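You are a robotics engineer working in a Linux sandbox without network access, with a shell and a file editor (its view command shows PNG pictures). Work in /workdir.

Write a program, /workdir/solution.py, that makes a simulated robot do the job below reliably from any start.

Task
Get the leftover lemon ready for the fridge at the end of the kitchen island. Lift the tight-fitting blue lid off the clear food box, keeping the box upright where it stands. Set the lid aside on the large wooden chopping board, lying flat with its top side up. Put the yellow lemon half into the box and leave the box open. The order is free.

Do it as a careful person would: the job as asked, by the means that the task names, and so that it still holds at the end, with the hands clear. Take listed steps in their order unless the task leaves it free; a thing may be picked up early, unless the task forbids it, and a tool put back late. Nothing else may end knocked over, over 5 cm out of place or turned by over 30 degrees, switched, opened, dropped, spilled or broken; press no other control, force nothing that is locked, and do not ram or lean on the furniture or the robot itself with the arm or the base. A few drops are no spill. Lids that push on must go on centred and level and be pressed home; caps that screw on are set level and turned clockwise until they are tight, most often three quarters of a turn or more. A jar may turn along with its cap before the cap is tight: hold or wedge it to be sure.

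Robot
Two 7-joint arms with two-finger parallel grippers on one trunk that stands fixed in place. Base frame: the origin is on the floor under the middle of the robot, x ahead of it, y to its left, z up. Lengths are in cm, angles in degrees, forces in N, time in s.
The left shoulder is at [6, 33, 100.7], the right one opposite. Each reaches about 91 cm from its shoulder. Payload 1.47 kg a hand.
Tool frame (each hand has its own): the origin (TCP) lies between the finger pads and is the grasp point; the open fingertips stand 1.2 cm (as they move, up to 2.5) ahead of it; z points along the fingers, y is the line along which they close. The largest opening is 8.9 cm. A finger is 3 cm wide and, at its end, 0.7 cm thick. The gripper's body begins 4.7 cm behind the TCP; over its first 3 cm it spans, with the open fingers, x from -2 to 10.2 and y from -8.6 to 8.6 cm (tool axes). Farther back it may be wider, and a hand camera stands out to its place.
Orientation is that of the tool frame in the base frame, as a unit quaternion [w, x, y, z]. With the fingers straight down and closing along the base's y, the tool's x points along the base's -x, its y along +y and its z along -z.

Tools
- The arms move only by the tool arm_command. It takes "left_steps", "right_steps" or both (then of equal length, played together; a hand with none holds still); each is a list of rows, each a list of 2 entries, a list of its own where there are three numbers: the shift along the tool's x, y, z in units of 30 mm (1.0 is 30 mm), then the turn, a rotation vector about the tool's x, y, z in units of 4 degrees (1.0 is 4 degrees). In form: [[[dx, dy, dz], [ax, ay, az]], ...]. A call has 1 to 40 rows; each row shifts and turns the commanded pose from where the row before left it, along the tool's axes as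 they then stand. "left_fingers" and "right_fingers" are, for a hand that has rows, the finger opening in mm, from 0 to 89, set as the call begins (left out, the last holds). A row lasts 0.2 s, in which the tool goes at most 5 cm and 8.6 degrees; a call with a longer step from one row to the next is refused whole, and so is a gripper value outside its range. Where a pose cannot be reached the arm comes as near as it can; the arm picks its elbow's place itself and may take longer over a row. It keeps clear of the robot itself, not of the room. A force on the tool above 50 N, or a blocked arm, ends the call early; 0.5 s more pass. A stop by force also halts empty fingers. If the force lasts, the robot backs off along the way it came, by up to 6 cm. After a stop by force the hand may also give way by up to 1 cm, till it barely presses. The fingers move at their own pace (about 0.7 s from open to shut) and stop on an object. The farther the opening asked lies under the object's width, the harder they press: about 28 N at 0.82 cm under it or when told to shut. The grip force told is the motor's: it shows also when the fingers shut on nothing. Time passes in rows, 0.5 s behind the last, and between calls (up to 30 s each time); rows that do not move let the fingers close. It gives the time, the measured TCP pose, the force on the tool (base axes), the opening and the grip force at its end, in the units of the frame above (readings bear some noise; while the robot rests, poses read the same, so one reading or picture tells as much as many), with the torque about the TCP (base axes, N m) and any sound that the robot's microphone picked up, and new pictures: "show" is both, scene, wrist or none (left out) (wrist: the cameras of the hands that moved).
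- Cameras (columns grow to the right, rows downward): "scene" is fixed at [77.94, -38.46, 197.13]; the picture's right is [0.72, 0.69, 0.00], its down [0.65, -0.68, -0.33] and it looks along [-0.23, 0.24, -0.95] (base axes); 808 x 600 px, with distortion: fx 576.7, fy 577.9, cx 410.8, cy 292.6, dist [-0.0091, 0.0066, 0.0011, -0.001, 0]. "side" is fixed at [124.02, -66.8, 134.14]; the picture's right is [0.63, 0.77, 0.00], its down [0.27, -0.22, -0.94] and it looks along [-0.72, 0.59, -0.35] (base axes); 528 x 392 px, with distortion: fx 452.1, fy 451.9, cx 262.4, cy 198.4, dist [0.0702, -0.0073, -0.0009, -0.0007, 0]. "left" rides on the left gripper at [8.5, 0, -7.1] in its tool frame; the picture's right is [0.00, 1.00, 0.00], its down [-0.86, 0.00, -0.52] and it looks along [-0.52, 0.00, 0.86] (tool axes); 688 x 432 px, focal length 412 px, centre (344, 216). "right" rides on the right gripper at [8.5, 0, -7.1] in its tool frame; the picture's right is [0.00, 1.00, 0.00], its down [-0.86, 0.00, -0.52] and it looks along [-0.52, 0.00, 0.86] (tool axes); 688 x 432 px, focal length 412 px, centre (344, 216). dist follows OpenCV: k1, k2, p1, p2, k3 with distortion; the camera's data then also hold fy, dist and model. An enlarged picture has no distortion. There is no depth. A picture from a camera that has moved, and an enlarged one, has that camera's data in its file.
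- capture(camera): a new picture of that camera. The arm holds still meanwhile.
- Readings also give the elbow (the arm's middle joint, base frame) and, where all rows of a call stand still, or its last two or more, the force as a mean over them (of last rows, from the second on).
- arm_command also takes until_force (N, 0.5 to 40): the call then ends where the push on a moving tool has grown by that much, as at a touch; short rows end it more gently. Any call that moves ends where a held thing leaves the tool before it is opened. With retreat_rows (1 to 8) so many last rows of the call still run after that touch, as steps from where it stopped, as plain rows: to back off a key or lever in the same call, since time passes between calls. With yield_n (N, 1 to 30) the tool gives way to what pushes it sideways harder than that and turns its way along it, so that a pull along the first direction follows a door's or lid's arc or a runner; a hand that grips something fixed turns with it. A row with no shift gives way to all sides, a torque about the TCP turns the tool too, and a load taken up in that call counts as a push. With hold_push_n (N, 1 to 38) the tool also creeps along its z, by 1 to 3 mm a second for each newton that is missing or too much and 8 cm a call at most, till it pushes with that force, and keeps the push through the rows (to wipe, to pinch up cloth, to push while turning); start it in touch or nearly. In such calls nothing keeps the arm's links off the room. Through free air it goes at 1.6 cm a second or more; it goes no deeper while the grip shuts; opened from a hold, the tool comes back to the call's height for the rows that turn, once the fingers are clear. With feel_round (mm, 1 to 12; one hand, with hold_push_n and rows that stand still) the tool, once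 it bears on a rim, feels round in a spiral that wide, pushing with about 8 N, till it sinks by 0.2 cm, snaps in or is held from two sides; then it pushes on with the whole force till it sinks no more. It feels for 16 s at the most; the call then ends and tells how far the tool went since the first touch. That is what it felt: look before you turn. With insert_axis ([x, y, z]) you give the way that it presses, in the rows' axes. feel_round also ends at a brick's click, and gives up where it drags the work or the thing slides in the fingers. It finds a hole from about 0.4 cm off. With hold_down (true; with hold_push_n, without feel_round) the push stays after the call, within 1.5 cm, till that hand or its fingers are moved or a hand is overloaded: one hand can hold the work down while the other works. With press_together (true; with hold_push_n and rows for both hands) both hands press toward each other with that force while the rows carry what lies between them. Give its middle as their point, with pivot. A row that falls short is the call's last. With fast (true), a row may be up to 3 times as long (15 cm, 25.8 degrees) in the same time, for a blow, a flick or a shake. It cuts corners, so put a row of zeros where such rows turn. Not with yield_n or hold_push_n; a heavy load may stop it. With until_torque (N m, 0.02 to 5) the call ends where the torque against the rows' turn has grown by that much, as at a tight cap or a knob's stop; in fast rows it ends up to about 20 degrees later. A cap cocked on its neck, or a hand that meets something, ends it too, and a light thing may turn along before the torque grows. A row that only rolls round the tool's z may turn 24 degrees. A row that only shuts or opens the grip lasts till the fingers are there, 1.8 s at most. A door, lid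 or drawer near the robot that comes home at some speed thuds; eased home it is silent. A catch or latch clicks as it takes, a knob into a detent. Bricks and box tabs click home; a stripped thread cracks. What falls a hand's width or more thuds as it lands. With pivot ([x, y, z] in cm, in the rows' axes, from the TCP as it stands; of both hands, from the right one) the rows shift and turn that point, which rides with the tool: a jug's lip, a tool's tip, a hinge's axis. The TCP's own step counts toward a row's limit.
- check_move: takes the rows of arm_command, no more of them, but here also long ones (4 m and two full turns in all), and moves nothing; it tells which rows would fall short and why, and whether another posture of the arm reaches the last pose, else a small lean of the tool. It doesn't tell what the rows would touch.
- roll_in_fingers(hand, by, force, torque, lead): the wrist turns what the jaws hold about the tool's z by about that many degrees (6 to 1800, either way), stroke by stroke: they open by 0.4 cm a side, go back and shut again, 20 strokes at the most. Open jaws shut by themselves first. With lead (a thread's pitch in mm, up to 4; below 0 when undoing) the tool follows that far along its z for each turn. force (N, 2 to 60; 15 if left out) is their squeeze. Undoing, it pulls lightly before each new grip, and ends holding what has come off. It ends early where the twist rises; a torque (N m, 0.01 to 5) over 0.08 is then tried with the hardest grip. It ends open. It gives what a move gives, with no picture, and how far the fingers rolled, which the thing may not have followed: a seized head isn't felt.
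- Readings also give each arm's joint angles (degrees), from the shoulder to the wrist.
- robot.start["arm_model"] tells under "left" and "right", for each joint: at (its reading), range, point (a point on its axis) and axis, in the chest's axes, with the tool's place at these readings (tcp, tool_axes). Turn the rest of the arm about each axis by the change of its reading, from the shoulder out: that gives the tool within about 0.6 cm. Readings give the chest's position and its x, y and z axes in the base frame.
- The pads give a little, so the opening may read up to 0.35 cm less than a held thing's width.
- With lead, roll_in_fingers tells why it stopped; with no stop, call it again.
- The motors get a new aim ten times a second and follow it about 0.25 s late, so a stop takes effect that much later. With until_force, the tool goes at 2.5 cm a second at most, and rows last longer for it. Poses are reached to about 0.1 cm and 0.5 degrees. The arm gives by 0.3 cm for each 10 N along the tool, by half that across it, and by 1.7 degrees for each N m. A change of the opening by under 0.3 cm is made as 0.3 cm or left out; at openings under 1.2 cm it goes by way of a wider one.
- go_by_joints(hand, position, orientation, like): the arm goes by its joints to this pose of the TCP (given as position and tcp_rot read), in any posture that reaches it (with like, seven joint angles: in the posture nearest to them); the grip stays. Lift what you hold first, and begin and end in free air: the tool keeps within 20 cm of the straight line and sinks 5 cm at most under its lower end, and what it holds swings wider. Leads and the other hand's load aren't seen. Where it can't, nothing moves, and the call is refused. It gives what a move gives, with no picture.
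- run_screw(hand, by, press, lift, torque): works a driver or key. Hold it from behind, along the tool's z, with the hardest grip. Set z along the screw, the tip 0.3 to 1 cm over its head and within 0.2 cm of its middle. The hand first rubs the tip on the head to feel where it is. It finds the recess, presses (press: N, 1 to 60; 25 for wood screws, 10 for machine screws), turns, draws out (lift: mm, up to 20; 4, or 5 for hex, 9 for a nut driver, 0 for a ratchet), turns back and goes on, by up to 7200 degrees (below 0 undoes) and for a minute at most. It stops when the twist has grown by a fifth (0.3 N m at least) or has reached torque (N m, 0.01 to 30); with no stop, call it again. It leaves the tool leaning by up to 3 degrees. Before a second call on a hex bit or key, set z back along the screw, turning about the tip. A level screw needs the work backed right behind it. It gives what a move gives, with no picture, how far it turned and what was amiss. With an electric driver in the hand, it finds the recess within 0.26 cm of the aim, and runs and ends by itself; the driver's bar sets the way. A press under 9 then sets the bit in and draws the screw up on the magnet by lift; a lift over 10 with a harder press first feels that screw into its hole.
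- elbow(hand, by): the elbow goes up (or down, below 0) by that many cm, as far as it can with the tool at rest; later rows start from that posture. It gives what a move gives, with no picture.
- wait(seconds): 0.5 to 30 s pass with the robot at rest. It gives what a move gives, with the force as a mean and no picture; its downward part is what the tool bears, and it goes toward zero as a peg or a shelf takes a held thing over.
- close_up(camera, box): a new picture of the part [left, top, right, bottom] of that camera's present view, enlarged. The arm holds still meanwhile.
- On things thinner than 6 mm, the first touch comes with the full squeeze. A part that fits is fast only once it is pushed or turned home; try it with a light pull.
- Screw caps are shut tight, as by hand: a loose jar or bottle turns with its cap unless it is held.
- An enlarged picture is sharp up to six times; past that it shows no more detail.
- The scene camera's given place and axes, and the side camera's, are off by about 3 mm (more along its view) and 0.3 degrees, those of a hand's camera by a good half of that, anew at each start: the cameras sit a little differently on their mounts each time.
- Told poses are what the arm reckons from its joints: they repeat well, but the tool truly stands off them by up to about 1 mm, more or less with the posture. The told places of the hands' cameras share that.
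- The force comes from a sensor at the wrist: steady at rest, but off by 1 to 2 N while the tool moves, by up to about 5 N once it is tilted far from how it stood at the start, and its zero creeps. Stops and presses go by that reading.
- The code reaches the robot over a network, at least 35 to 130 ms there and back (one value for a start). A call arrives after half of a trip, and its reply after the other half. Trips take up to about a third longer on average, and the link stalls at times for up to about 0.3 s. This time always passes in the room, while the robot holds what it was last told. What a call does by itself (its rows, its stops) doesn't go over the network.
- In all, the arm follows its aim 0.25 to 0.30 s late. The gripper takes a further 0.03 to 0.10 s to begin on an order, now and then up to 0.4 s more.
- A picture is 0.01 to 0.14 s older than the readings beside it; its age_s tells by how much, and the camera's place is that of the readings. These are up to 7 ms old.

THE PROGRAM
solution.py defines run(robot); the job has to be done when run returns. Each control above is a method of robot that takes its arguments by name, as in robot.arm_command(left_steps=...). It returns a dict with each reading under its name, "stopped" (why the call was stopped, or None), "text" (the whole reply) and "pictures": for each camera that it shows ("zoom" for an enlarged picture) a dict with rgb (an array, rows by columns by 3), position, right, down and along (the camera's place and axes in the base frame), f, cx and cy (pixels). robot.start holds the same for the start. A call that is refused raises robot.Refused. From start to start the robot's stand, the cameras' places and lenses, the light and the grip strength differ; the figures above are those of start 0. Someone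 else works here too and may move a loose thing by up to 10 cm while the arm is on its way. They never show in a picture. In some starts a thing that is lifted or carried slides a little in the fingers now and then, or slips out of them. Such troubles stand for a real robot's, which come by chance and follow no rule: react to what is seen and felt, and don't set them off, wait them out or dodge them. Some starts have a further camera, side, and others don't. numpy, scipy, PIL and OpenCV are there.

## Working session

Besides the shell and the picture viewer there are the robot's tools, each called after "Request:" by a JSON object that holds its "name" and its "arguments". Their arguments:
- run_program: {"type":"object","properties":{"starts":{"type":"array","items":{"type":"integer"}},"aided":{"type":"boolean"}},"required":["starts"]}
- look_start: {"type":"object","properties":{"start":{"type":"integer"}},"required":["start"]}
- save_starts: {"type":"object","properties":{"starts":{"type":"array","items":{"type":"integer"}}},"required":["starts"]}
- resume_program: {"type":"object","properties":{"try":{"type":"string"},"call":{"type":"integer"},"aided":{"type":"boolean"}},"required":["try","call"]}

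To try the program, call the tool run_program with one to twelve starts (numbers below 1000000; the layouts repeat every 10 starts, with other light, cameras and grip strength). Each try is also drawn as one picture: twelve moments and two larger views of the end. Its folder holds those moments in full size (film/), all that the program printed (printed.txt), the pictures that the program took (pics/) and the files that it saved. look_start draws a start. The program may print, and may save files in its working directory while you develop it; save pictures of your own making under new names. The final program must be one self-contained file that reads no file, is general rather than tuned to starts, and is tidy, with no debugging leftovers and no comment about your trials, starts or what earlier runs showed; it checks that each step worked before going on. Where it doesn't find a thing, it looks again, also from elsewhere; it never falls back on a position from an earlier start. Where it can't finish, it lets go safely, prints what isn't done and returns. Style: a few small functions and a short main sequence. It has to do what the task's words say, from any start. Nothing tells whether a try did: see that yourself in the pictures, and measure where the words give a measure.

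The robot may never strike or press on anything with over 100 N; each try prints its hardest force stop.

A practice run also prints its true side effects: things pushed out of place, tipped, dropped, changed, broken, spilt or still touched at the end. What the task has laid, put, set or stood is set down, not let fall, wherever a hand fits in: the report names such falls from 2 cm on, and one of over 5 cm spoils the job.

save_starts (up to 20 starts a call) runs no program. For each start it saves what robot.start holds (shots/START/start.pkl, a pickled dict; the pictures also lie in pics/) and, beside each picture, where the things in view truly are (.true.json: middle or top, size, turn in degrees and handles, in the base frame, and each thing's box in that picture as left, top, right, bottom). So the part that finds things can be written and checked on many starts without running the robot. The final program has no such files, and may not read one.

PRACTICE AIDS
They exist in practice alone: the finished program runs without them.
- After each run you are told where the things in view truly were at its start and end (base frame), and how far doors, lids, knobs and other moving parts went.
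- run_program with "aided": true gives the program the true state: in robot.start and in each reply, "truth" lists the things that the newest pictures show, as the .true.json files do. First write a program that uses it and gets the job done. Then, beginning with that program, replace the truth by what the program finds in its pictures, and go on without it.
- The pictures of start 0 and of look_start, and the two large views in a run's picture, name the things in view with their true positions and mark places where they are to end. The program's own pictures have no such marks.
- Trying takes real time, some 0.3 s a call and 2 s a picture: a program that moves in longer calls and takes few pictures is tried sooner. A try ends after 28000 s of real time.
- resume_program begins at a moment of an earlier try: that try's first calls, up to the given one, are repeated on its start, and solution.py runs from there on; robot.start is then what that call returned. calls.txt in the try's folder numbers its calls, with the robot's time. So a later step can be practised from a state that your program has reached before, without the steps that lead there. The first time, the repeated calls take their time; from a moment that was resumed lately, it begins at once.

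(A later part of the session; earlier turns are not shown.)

View /tmp/m0.png

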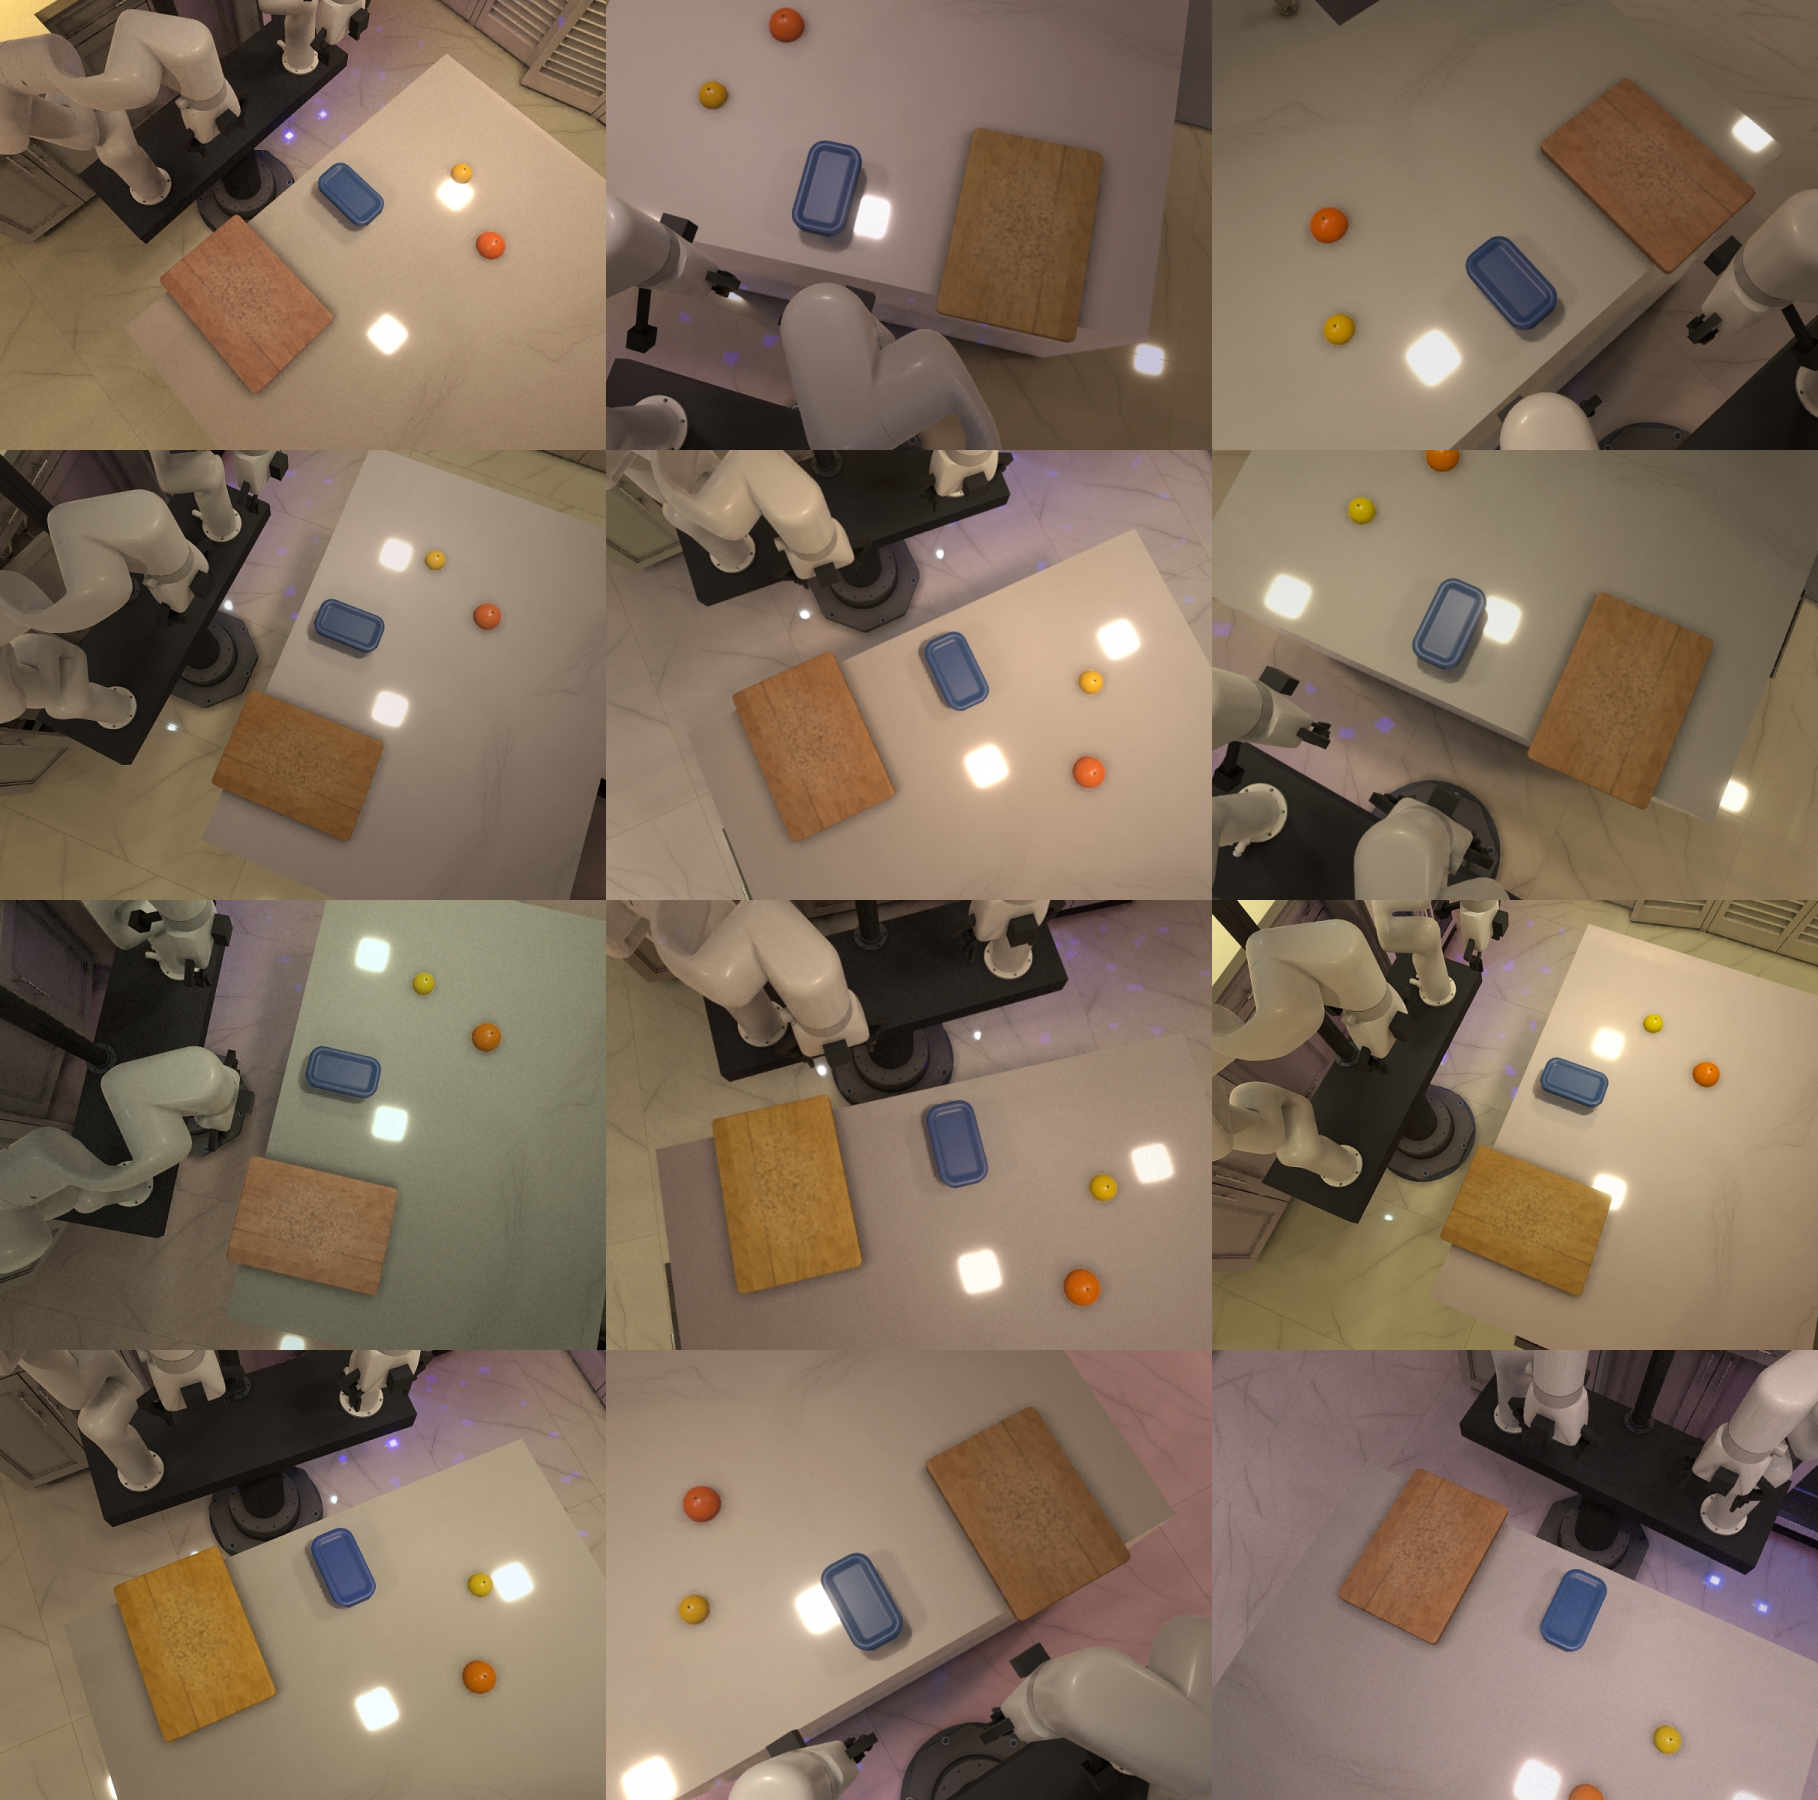

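View /tmp/m1.png

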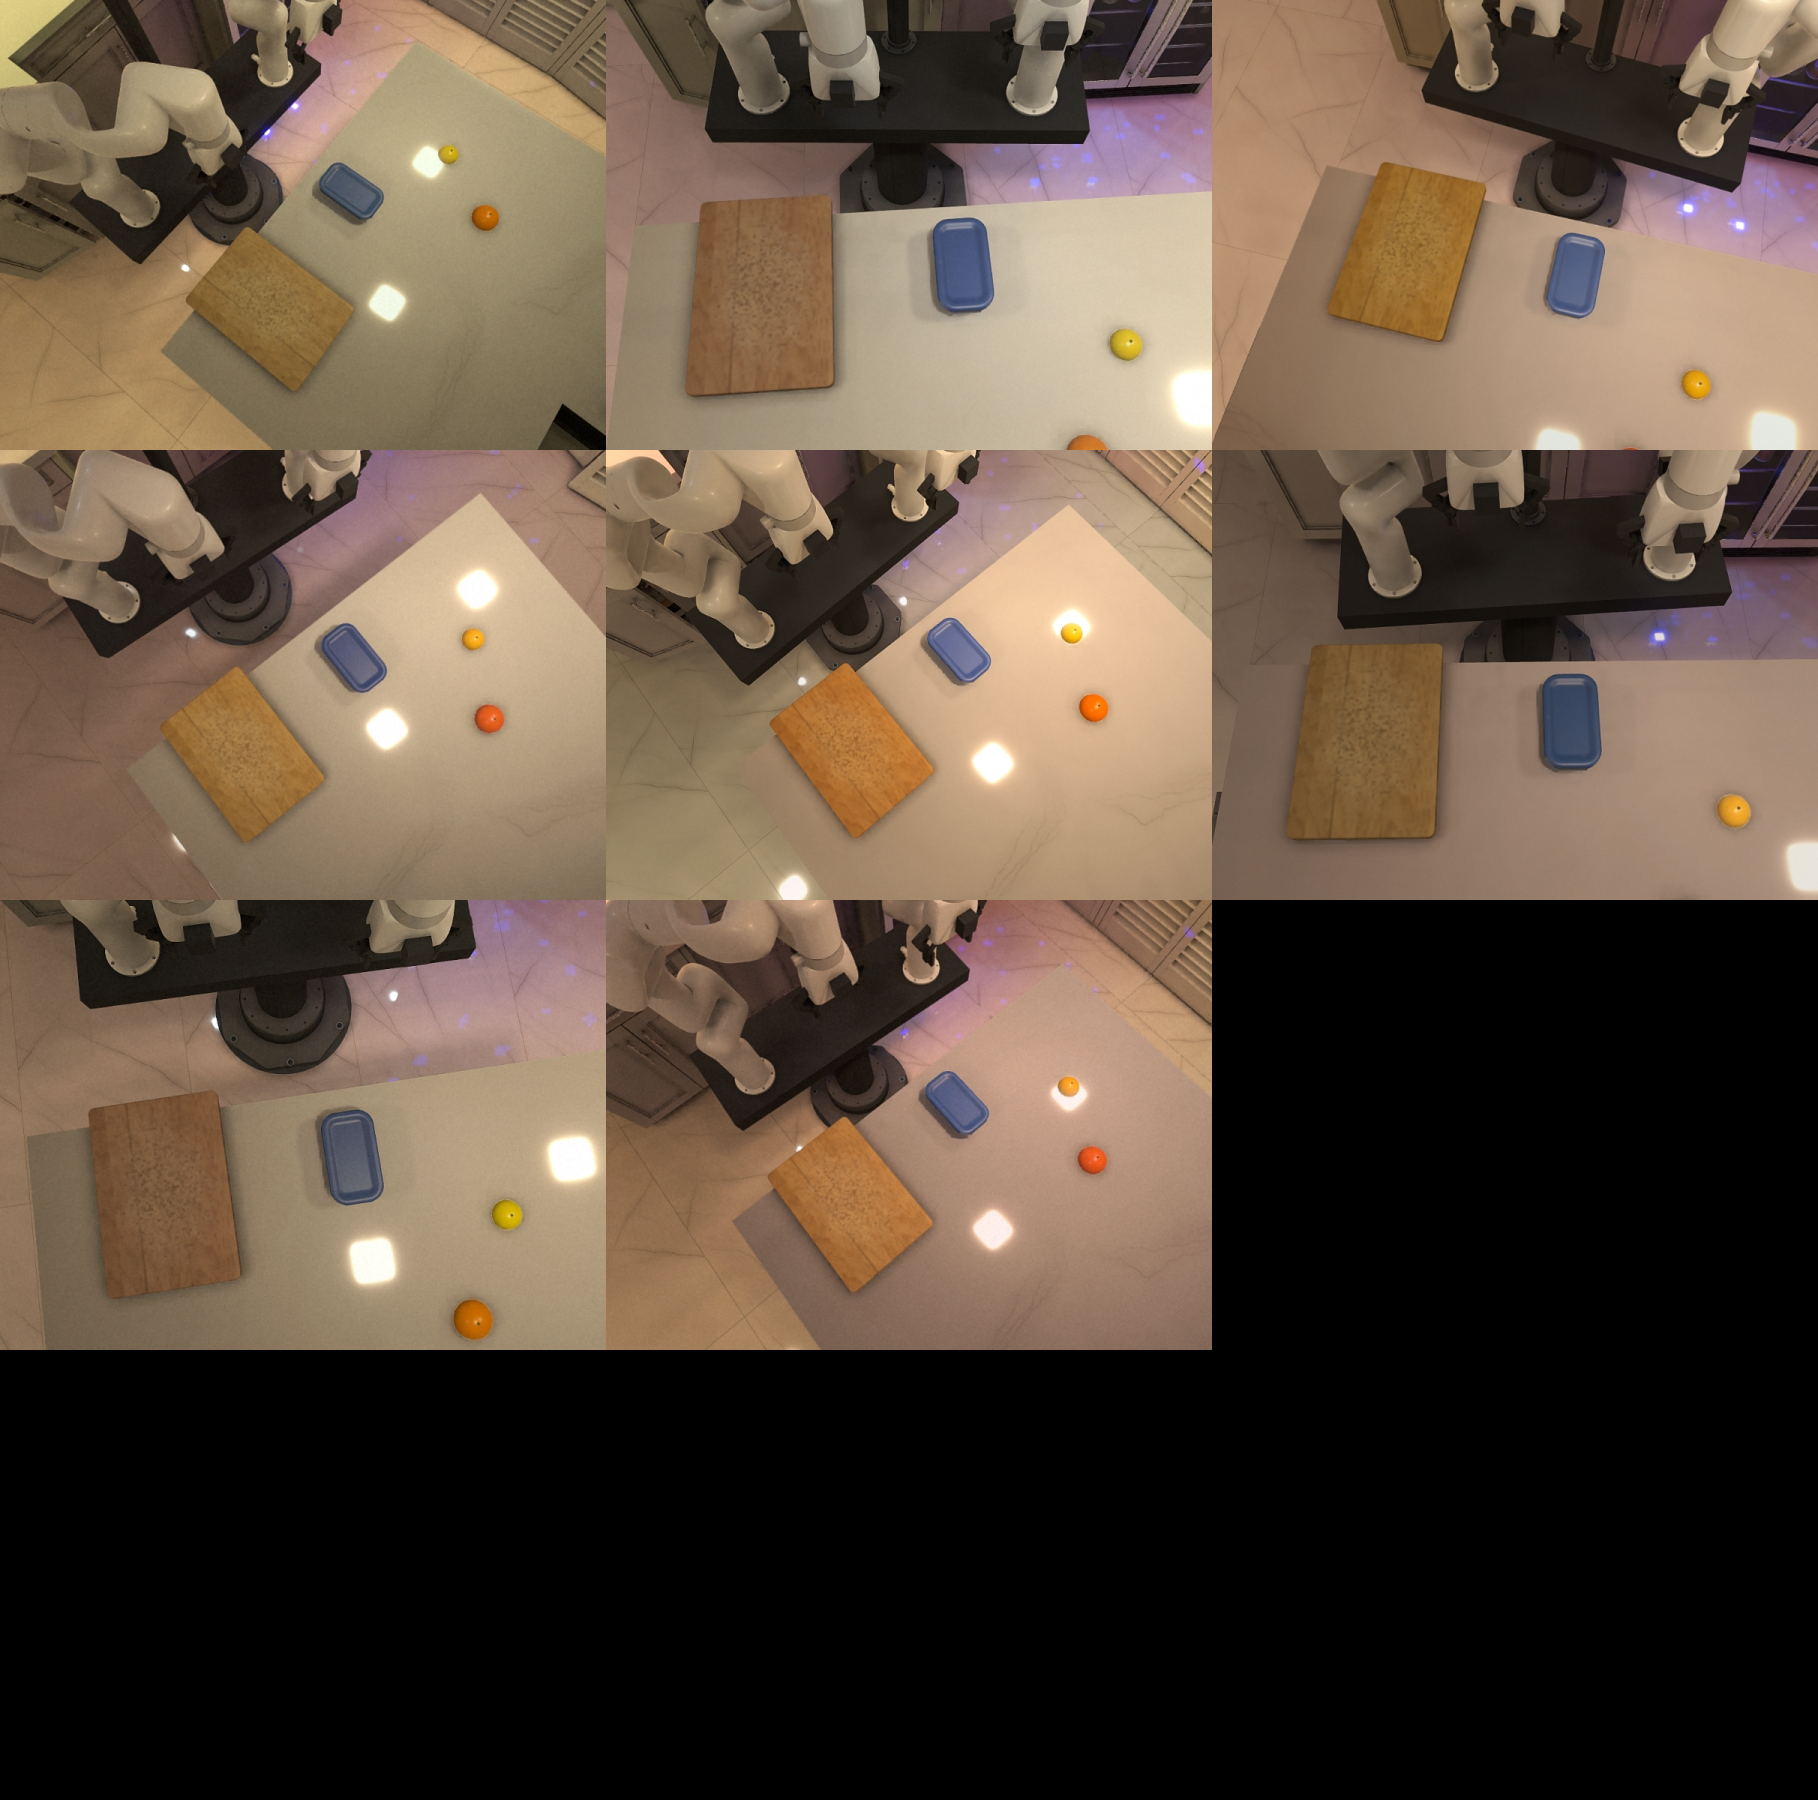

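```bash
cd /workdir; mkdir -p dev; cat > dev/base.py <<'EOF'
import numpy as np, cv2
from scipy.spatial.transform import Rotation as Rot

def rot_of(q):
    return Rot.from_quat([q[1], q[2], q[3], q[0]])
def quat_of(r):
    x, y, z, w = r.as_quat()
    return [float(w), float(x), float(y), float(z)]
def frame(z, x):
    z = np.array(z, float); z /= np.linalg.norm(z)
    x = np.array(x, float); x -= z * (x @ z); x /= np.linalg.norm(x)
    return Rot.from_matrix(np.column_stack([x, np.cross(z, x), z]))
def project(pic, P):
    P = np.atleast_2d(P) - pic['position']
    x, y, z = P @ pic['right'], P @ pic['down'], P @ pic['along']
    x, y = x / z, y / z
    if pic.get('dist') is not None:
        k1, k2, p1, p2, k3 = pic['dist']
        r = x*x + y*y
        g = 1 + k1*r + k2*r*r + k3*r**3
        x, y = x*g + 2*p1*x*y + p2*(r + 2*x*x), y*g + p1*(r + 2*y*y) + 2*p2*x*y
    return np.column_stack([pic['f']*x + pic['cx'], pic.get('fy', pic['f'])*y + pic['cy']])

class Rig:
    def __init__(s, robot):
        s.robot = robot; s.last = robot.start
    def pose(s, h):
        return np.array(s.last[h+'_position']), rot_of(s.last[h+'_tcp_rot'])
    def rows(s, p0, r0, p1, r1, step=3.0, turn=7.0):
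        d = (r0.inv()*r1).as_rotvec(degrees=True)
        n = int(max(1, np.ceil(np.linalg.norm(p1-p0)/step), np.ceil(np.linalg.norm(d)/turn)))
        out = []
        for i in range(n):
            r = r0*Rot.from_rotvec(d*i/n, degrees=True)
            out.append([(r.inv().apply((p1-p0)/n)/3).tolist(), (d/n/4).tolist()])
        return out
    def cmd(s, **kw):
        s.last = s.robot.arm_command(**kw)
        return s.last
    def move(s, h, p, r=None, step=3.0, turn=7.0, fingers=None, **kw):
        p0, r0 = s.pose(h)
        r = r0 if r is None else r
        rows = s.rows(p0, r0, np.array(p, float), r, step, turn)
        if fingers is not None: kw[h+'_fingers'] = fingers
        while rows:
            s.cmd(**{h+'_steps': rows[:40]}, **kw); rows = rows[40:]
            if s.last['stopped']: break
        s.tell(h, p)
        return s.last
    def tell(s, h, p=None):
        L = s.last
        print(f"t{L['t']:.1f}", h, 'aim', None if p is None else np.round(p, 2), 'at', L[h+'_position'], 'F', L[h+'_force'], 'M', L[h+'_moment'], 'gap', L[h+'_finger_gap'], L[h+'_grip_force'], 'J', L[h+'_joint angles'], L['stopped'])
    def zoom(s, cam, pic, P, half):
        u, v = project(pic, P)[0]
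        H, W = pic['rgb'].shape[:2]
        b = [max(0, int(u-half)), max(0, int(v-half*.7)), min(W, int(u+half)), min(H, int(v+half*.7))]
        return s.robot.close_up(camera=cam, box=b)
def truth(reply):
    t = reply['truth']
    if isinstance(t, dict): t = t['things']
    return {a['name']: a for a in t}
EOF
cat > dev/e1.py <<'EOF'
def run(robot):
    g = Rig(robot); print(robot.start['truth']); T = truth(robot.start)
    c = np.array(T['lid']['centre']); yaw = np.radians(T['lid']['yaw']+180)
    u = np.array([np.cos(yaw), np.sin(yaw), 0]); v = np.array([-u[1], u[0], 0]); Z = np.array([0,0,1.])
    P = robot.start['pictures']
    g.zoom('side', P['side'], c-2*Z, 50)
    g.zoom('scene', P['scene'], c-2*Z, 75)
    g.zoom('side', P['side'], np.array(T['lemon half']['centre']), 40)
    # right hand looks from the near end, low
    for pitch, back, up in ((30, 22, 8), (0, 24, 0)):
        a = np.radians(pitch)
        r = frame(u*np.cos(a)-Z*np.sin(a), Z)
        p = c - u*back + Z*up
        try:
            print(robot.check_move(right_steps=g.rows(*g.pose('right'), p, r, 10, 20))['text'])
            g.last = robot.go_by_joints(hand='right', position=p.tolist(), orientation=quat_of(r))
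            print(g.last['text'])
            pic = robot.capture(camera='right')['pictures']['right']
            g.zoom('right', pic, c-u*8-2*Z, 130)
        except robot.Refused as e:
            print('refused', e)
    # left hand looks from the side
    for pitch, back, up in ((40, 12, 8), (10, 15, 3)):
        a = np.radians(pitch)
        r = frame(-v*np.cos(a)-Z*np.sin(a), Z)
        p = c + v*back + Z*up
        try:
            g.last = robot.go_by_joints(hand='left', position=p.tolist(), orientation=quat_of(r))
            print(g.last['text'])
            pic = robot.capture(camera='left')['pictures']['left']
        except robot.Refused as e:
            print('refused', e)
    robot.capture(camera='side')
EOF
cat dev/base.py dev/e1.py > solution.py
```

```text
(no output)
```

Request:
{"name": "run_program", "arguments": {"starts": [0], "aided": true}}

```text
start 0: the program ran to its end; ended at 11 s after 16 calls; force stops 0; side effects: none; picture: runs/002_start0/film.png
truly, at the start (base frame, cm): food box middle [56.8, -0.9, 94.3], turned 177.0 degrees; lid middle [56.8, -0.9, 97.2], turned 177.0 degrees; wooden board middle [55.9, -36.9, 92.3], turned 177.0 degrees; lemon half middle [73.2, 26.3, 92.7], turned 87.0 degrees
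truly, at the end (base frame, cm): food box middle [56.8, -0.9, 94.3], turned 177.0 degrees; lid middle [56.8, -0.9, 97.2], turned 177.0 degrees; wooden board middle [55.9, -36.9, 92.3], turned 177.0 degrees; lemon half middle [73.2, 26.3, 92.7], turned 87.0 degrees; orange half middle [90.7, 15.3, 93.1], turned 87.0 degrees
130.1]
right_position: [34.84, 0.22, 105.2]
right_tcp_rot: [0.014, 0.866, -0.022, 0.499]
right_force: [-0.4, -0.1, 1.8]
right_moment: [0.14, 0.13, -0.03]
right_finger_gap: 8.88
right_grip_force: 0.1
right_joint angles: [-14.8, -76.0, 70.5, 143.9, 33.0, 36.5, 39.0]
right_elbow: [-19.81, -20.99, 109.47]
chest position: [-0.01, -0.01, 100.71]
chest axes: [[1.0, 0.0, 0.0], [0.0, 1.0, 0.0], [0.0, 0.0, 1.0]]
every row is in reach
t: 7.2
left_position: [36.21, 14.91, 120.11]
left_tcp_rot: [0.0, 0.0, 1.0, 0.0]
left_force: [0.2, 0.0, 0.5]
left_moment: [0.0, 0.02, -0.01]
left_finger_gap: 8.88
left_grip_force: 0.2
left_joint angles: [49.0, -19.2, -13.2, 96.6, -4.4, 102.1, -144.5]
left_elbow: [3.8, 37.39, 130.1]
right_position: [32.82, 0.41, 97.2]
right_tcp_rot: [0.019, 0.707, -0.019, 0.707]
right_force: [-0.4, -0.5, 2.5]
right_moment: [0.18, 0.25, 0.0]
right_finger_gap: 8.88
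right_grip_force: 0.0
right_joint angles: [-9.3, -71.6, 90.1, 151.3, -41.5, 28.5, 125.8]
right_elbow: [-20.6, -23.29, 110.0]
chest position: [-0.01, -0.01, 100.71]
chest axes: [[1.0, 0.0, 0.0], [0.0, 1.0, 0.0], [0.0, 0.0, 1.0]]
t: 9.2
left_position: [57.44, 11.11, 105.22]
left_tcp_rot: [-0.308, -0.622, 0.658, -0.291]
left_force: [0.1, 0.3, 0.0]
left_moment: [-0.02, 0.0, 0.0]
left_finger_gap: 8.88
left_grip_force: 0.1
left_joint angles: [-5.6, 11.0, 11.8, 101.7, 50.8, 73.1, -105.4]
left_elbow: [16.69, 33.0, 128.49]
right_position: [32.82, 0.37, 97.22]
right_tcp_rot: [0.019, 0.707, -0.019, 0.707]
right_force: [-0.6, -1.0, 2.4]
right_moment: [0.18, 0.23, 0.06]
right_finger_gap: 8.88
right_grip_force: 0.1
right_joint angles: [-9.3, -71.6, 90.0, 151.3, -41.4, 28.5, 125.7]
right_elbow: [-20.6, -23.29, 110.0]
chest position: [-0.0, -0.0, 100.71]
chest axes: [[1.0, 0.0001, 0.0], [-0.0001, 1.0, 0.0], [0.0, 0.0, 1.0]]
t: 10.6
left_position: [57.59, 14.05, 100.19]
left_tcp_rot: [-0.467, -0.528, 0.554, -0.444]
left_force: [0.3, 0.2, -0.1]
left_moment: [-0.01, 0.02, -0.02]
left_finger_gap: 8.88
left_grip_force: 0.1
left_joint angles: [-18.8, 23.4, 15.3, 108.0, 73.0, 85.5, -130.2]
left_elbow: [21.89, 36.9, 125.58]
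right_position: [32.82, 0.36, 97.17]
right_tcp_rot: [0.019, 0.707, -0.019, 0.707]
right_force: [-0.3, -0.8, 2.4]
right_moment: [0.17, 0.23, 0.03]
right_finger_gap: 8.88
right_grip_force: 0.1
right_joint angles: [-9.3, -71.6, 90.0, 151.4, -41.4, 28.5, 125.7]
right_elbow: [-20.6, -23.29, 110.0]
chest position: [-0.0, -0.01, 100.71]
chest axes: [[1.0, 0.0, -0.0001], [0.0, 1.0, 0.0], [0.0001, 0.0, 1.0]]
```

```bash
cd /workdir; ls runs/002_start0 runs/002_start0/pics; cat runs/002_start0/calls.txt | cut -c1-200; head -c 900 runs/002_start0/printed.txt
cat > dev/mont.py <<'EOF'
import sys,cv2,numpy as np
out,cols,w=sys.argv[1],int(sys.argv[2]),int(sys.argv[3]); fs=sys.argv[4:]
ims=[]
for f in fs:
    im=cv2.imread(f); im=cv2.resize(im,(w,int(im.shape[0]*w/im.shape[1])),interpolation=cv2.INTER_AREA if w<im.shape[1] else cv2.INTER_CUBIC)
    cv2.putText(im,'/'.join(f.split('/')[-3:]),(4,14),0,.45,(255,255,255),1); ims.append(im)
h=max(i.shape[0] for i in ims)
ims=[np.pad(i,((0,h-i.shape[0]),(0,0),(0,0))) for i in ims]
while len(ims)%cols: ims.append(ims[0]*0)
cv2.imwrite(out,np.vstack([np.hstack(ims[i:i+cols]) for i in range(0,len(ims),cols)]))
EOF
python3 dev/mont.py /tmp/a.png 3 640 $(ls runs/002_start0/pics/*.png | grep -v /000_)
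```

```text
runs/002_start0:
calls.txt
film
film.png
pics
printed.txt
solution.py

runs/002_start0/pics:
000_left.json
000_left.png
000_right.json
000_right.png
000_scene.json
000_scene.png
000_side.json
000_side.png
001_zoom.json
001_zoom.png
002_zoom.json
002_zoom.png
003_zoom.json
003_zoom.png
006_right.json
006_right.png
007_zoom.json
007_zoom.png
011_right.json
011_right.png
012_zoom.json
012_zoom.png
014_left.json
014_left.png
016_left.json
016_left.png
017_side.json
017_side.png
1 0.1 s close_up
2 0.1 s close_up
3 0.2 s close_up
4 0.3 s check_move
5 4.5 s go_by_joints
6 4.6 s capture
7 4.6 s close_up
8 4.7 s check_move
9 7.2 s go_by_joints
10 7.2 s capture
11 7.3 s close_up
12 9.2 s go_by_joints
13 9.2 s capture
14 10.6 s go_by_joints
15 10.7 s capture
16 10.8 s capture
[{'name': 'food box', 'centre': [56.8, -0.9, 94.3], 'size': [16.2, 9.0, 6.1], 'yaw': 177.0, 'tilt': 0, 'foot_top_z': [91.2, 97.3]}, {'name': 'lid', 'centre': [56.8, -0.9, 97.2], 'size': [17.0, 9.8, 1.7], 'yaw': 177.0, 'tilt': 0, 'foot_top_z': [96.3, 98.0]}, {'name': 'wooden board', 'centre': [55.9, -36.9, 92.3], 'size': [36.0, 25.0, 2.2], 'yaw': 177.0, 'tilt': 0, 'foot_top_z': [91.2, 93.4]}, {'name': 'lemon half', 'centre': [73.2, 26.3, 92.7], 'size': [5.8, 5.5, 2.9], 'yaw': 87.0, 'tilt': 0, 'foot_top_z': [91.2, 94.1]}]
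right hand would fall short: row 6, 7, 8, 9 (row 6: joint 1, 7 at its end (1 is at the shoulder); short by 2.0 cm and 15.0 degrees; another posture of the arm reaches the last pose)
t: 4.5
left_position: [36.22, 14.91, 120.11]
left_tcp_rot: [0.0, 0.0, 1.0, 0.0]
left_force: [0.3, 0.0, 0.4]
left_moment: [-0.01, 0.05, -0.01]
left_finger_gap: 8.88
left_grip_force: 0.1
left_jo
```

View /tmp/a.png

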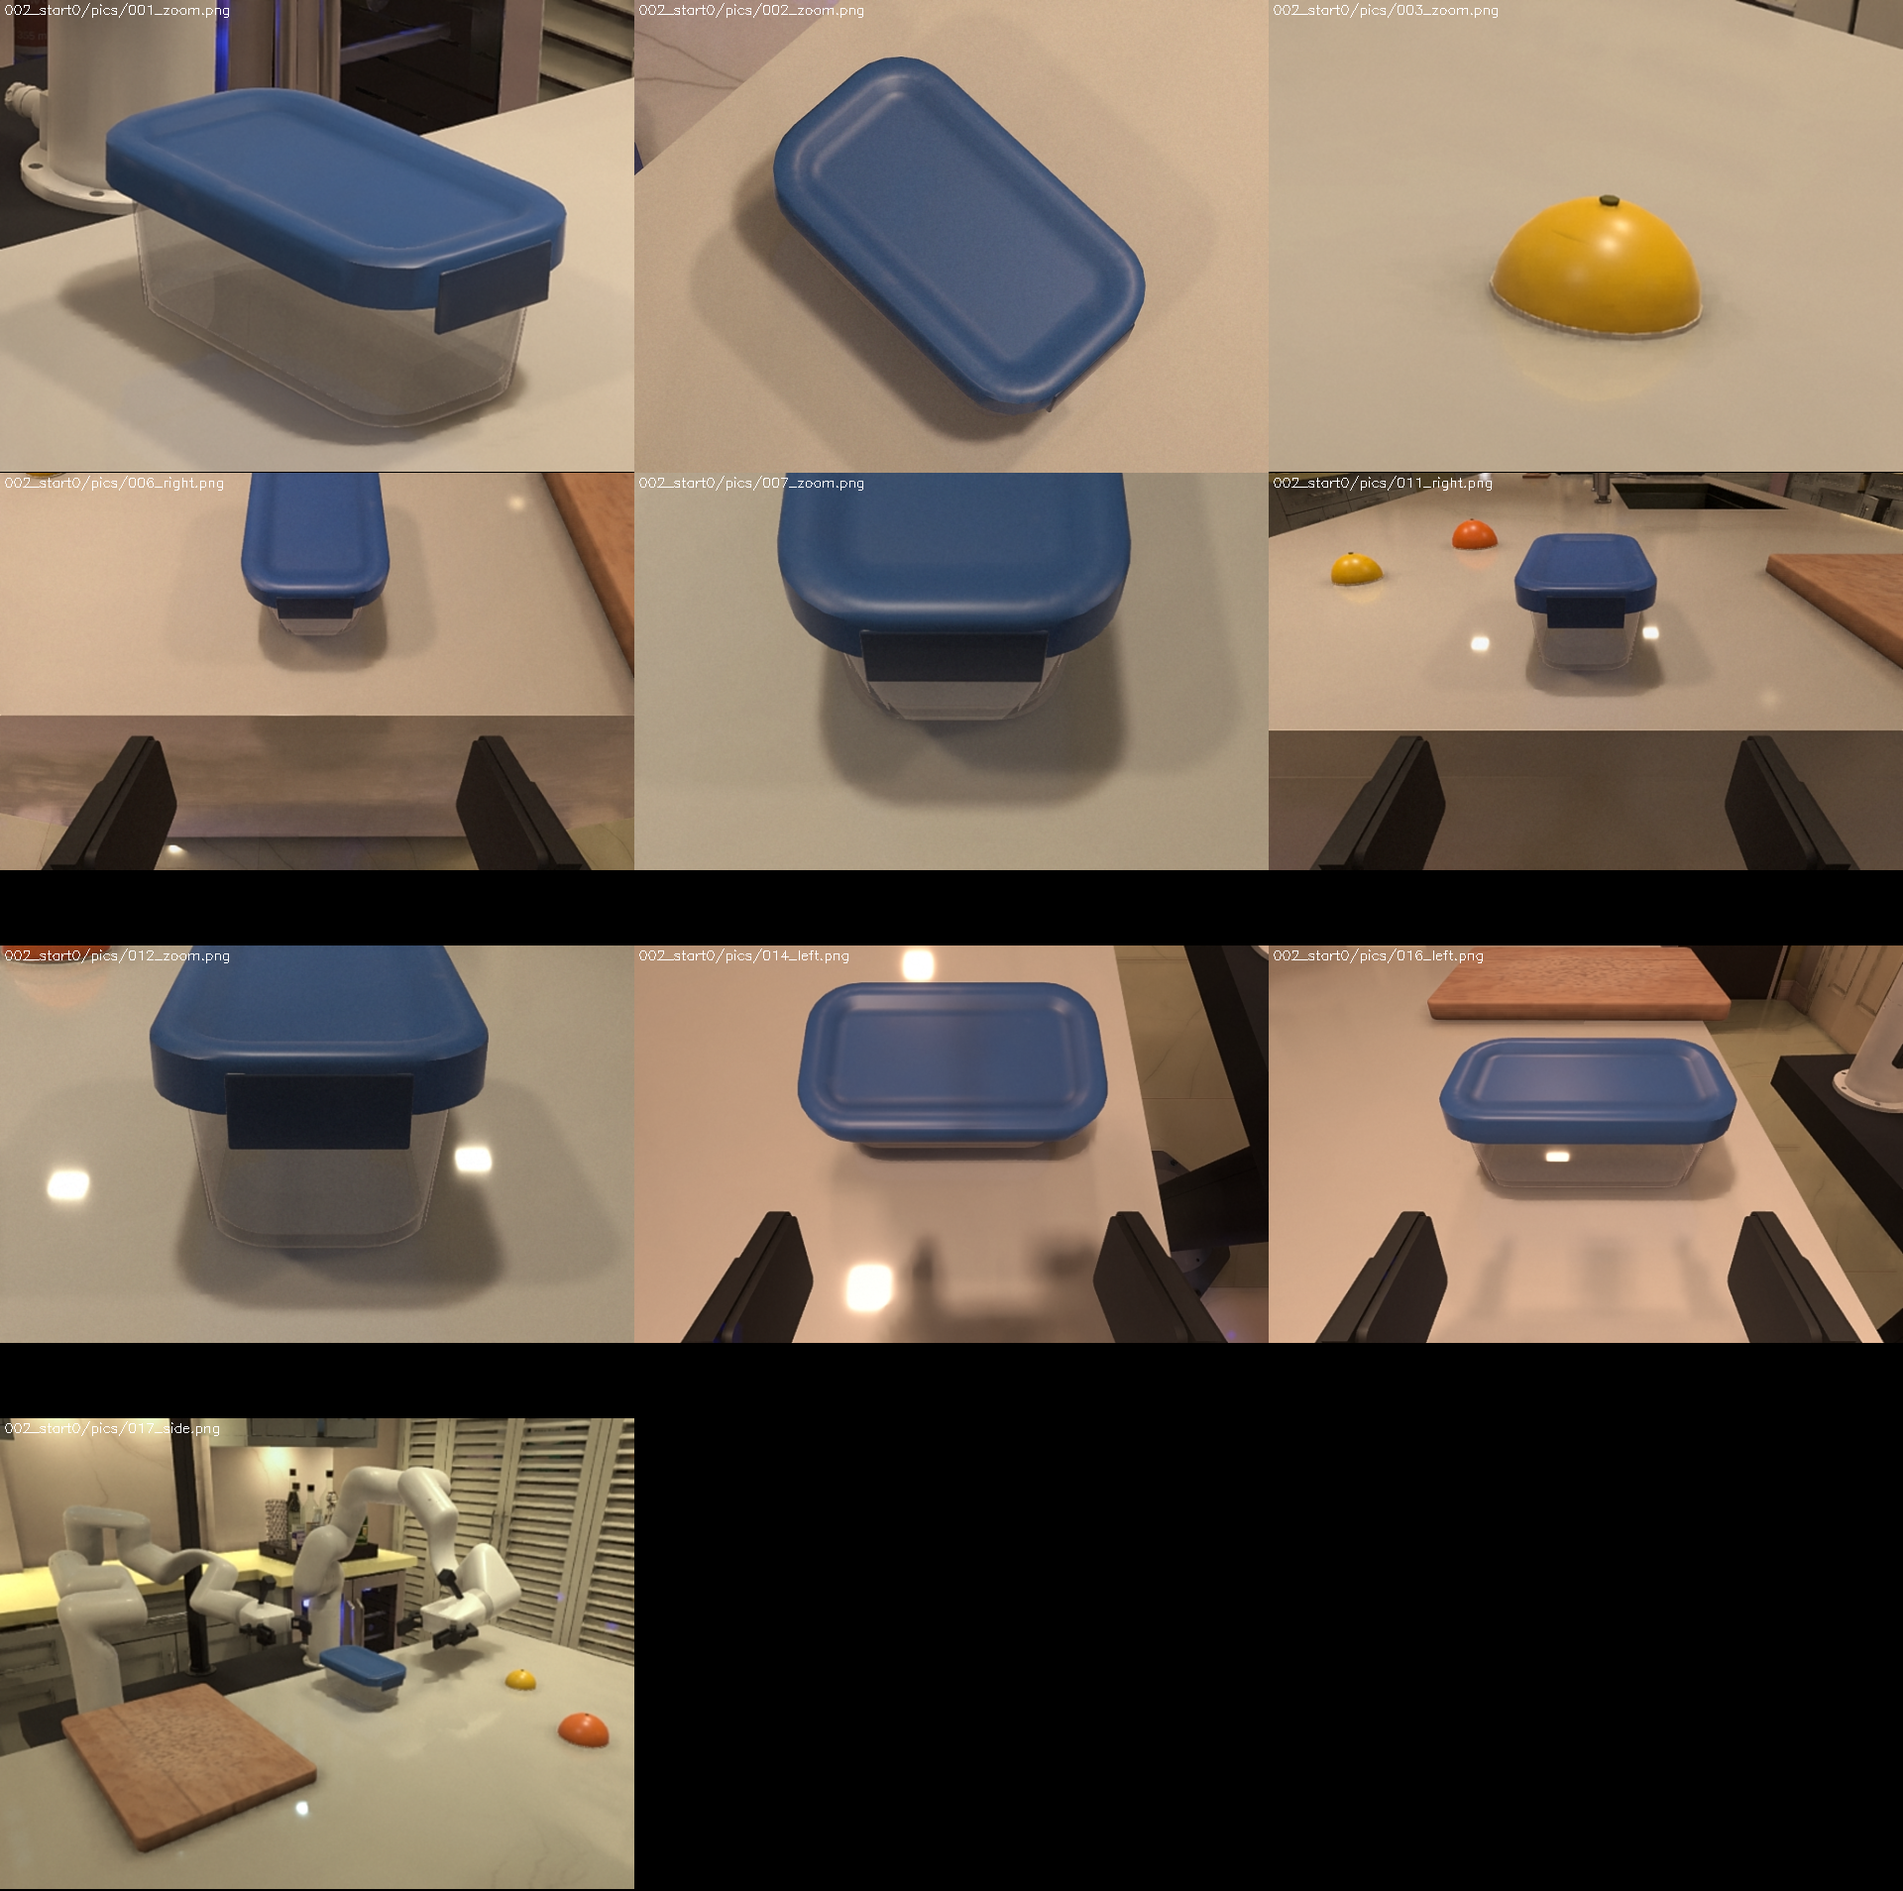

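```bash
cd /workdir; cat > dev/ld.py <<'EOF'
import json,cv2,numpy as np
def load(path):
    d=json.load(open(path.replace('.png','.json')))
    d={k:(np.array(v) if isinstance(v,list) else v) for k,v in d.items()}
    d['rgb']=cv2.imread(path)[...,::-1].copy(); return d
EOF
cat > /tmp/m.py <<'EOF'
import sys; sys.path.insert(0,'dev')
from base import *; from ld import load
c=np.array([56.8,-0.9,91.2]); yaw=np.radians(-3); u=np.array([np.cos(yaw),np.sin(yaw),0]); v=np.array([-u[1],u[0],0]); Z=np.array([0,0,1.])
def rr(a,b,r,z):
    pts=[]
    for k,(sx,sy) in enumerate(((1,1),(-1,1),(-1,-1),(1,-1))):
        for t in np.linspace(0,np.pi/2,8)+k*np.pi/2:
            pts.append(c+u*(sx*(a-r)+r*np.cos(t))+v*(sy*(b-r)+r*np.sin(t))+Z*z)
    return np.array(pts)
out=[]
for f,s in (('012_zoom',1),('001_zoom',1),('016_left',0),('007_zoom',1)):
    p=load(f'runs/002_start0/pics/{f}.png'); im=p['rgb'][...,::-1].copy(); print(im.shape,p['f'],p['cx'],p['cy'])
    K=3 if not s else 1
    im=cv2.resize(im,None,fx=K,fy=K,interpolation=cv2.INTER_CUBIC)
    for q,col in ((rr(8.5,4.9,2.8,5.1),(0,255,0)),(rr(8.5,4.9,2.8,6.5),(0,255,255)),(rr(7.3,3.7,1.8,0),(0,0,255))):
        cv2.polylines(im,[((project(p,q)*K-.5)*16).astype(np.int32)],True,col,1,cv2.LINE_AA,4)
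    if not s: im=im[200:900,520:1560]
    out.append(cv2.resize(im,(950,700)))
cv2.imwrite('/tmp/a.png',np.vstack([np.hstack(out[:2]),np.hstack(out[2:])]))
EOF
python3 /tmp/m.py
```

```text
(432, 688, 3) 976.9 346.4 332.3
(393, 528, 3) 2391.7 70.7 124.2
(432, 688, 3) 411.6 344.0 216.0
(432, 688, 3) 976.9 351.1 363.2
```

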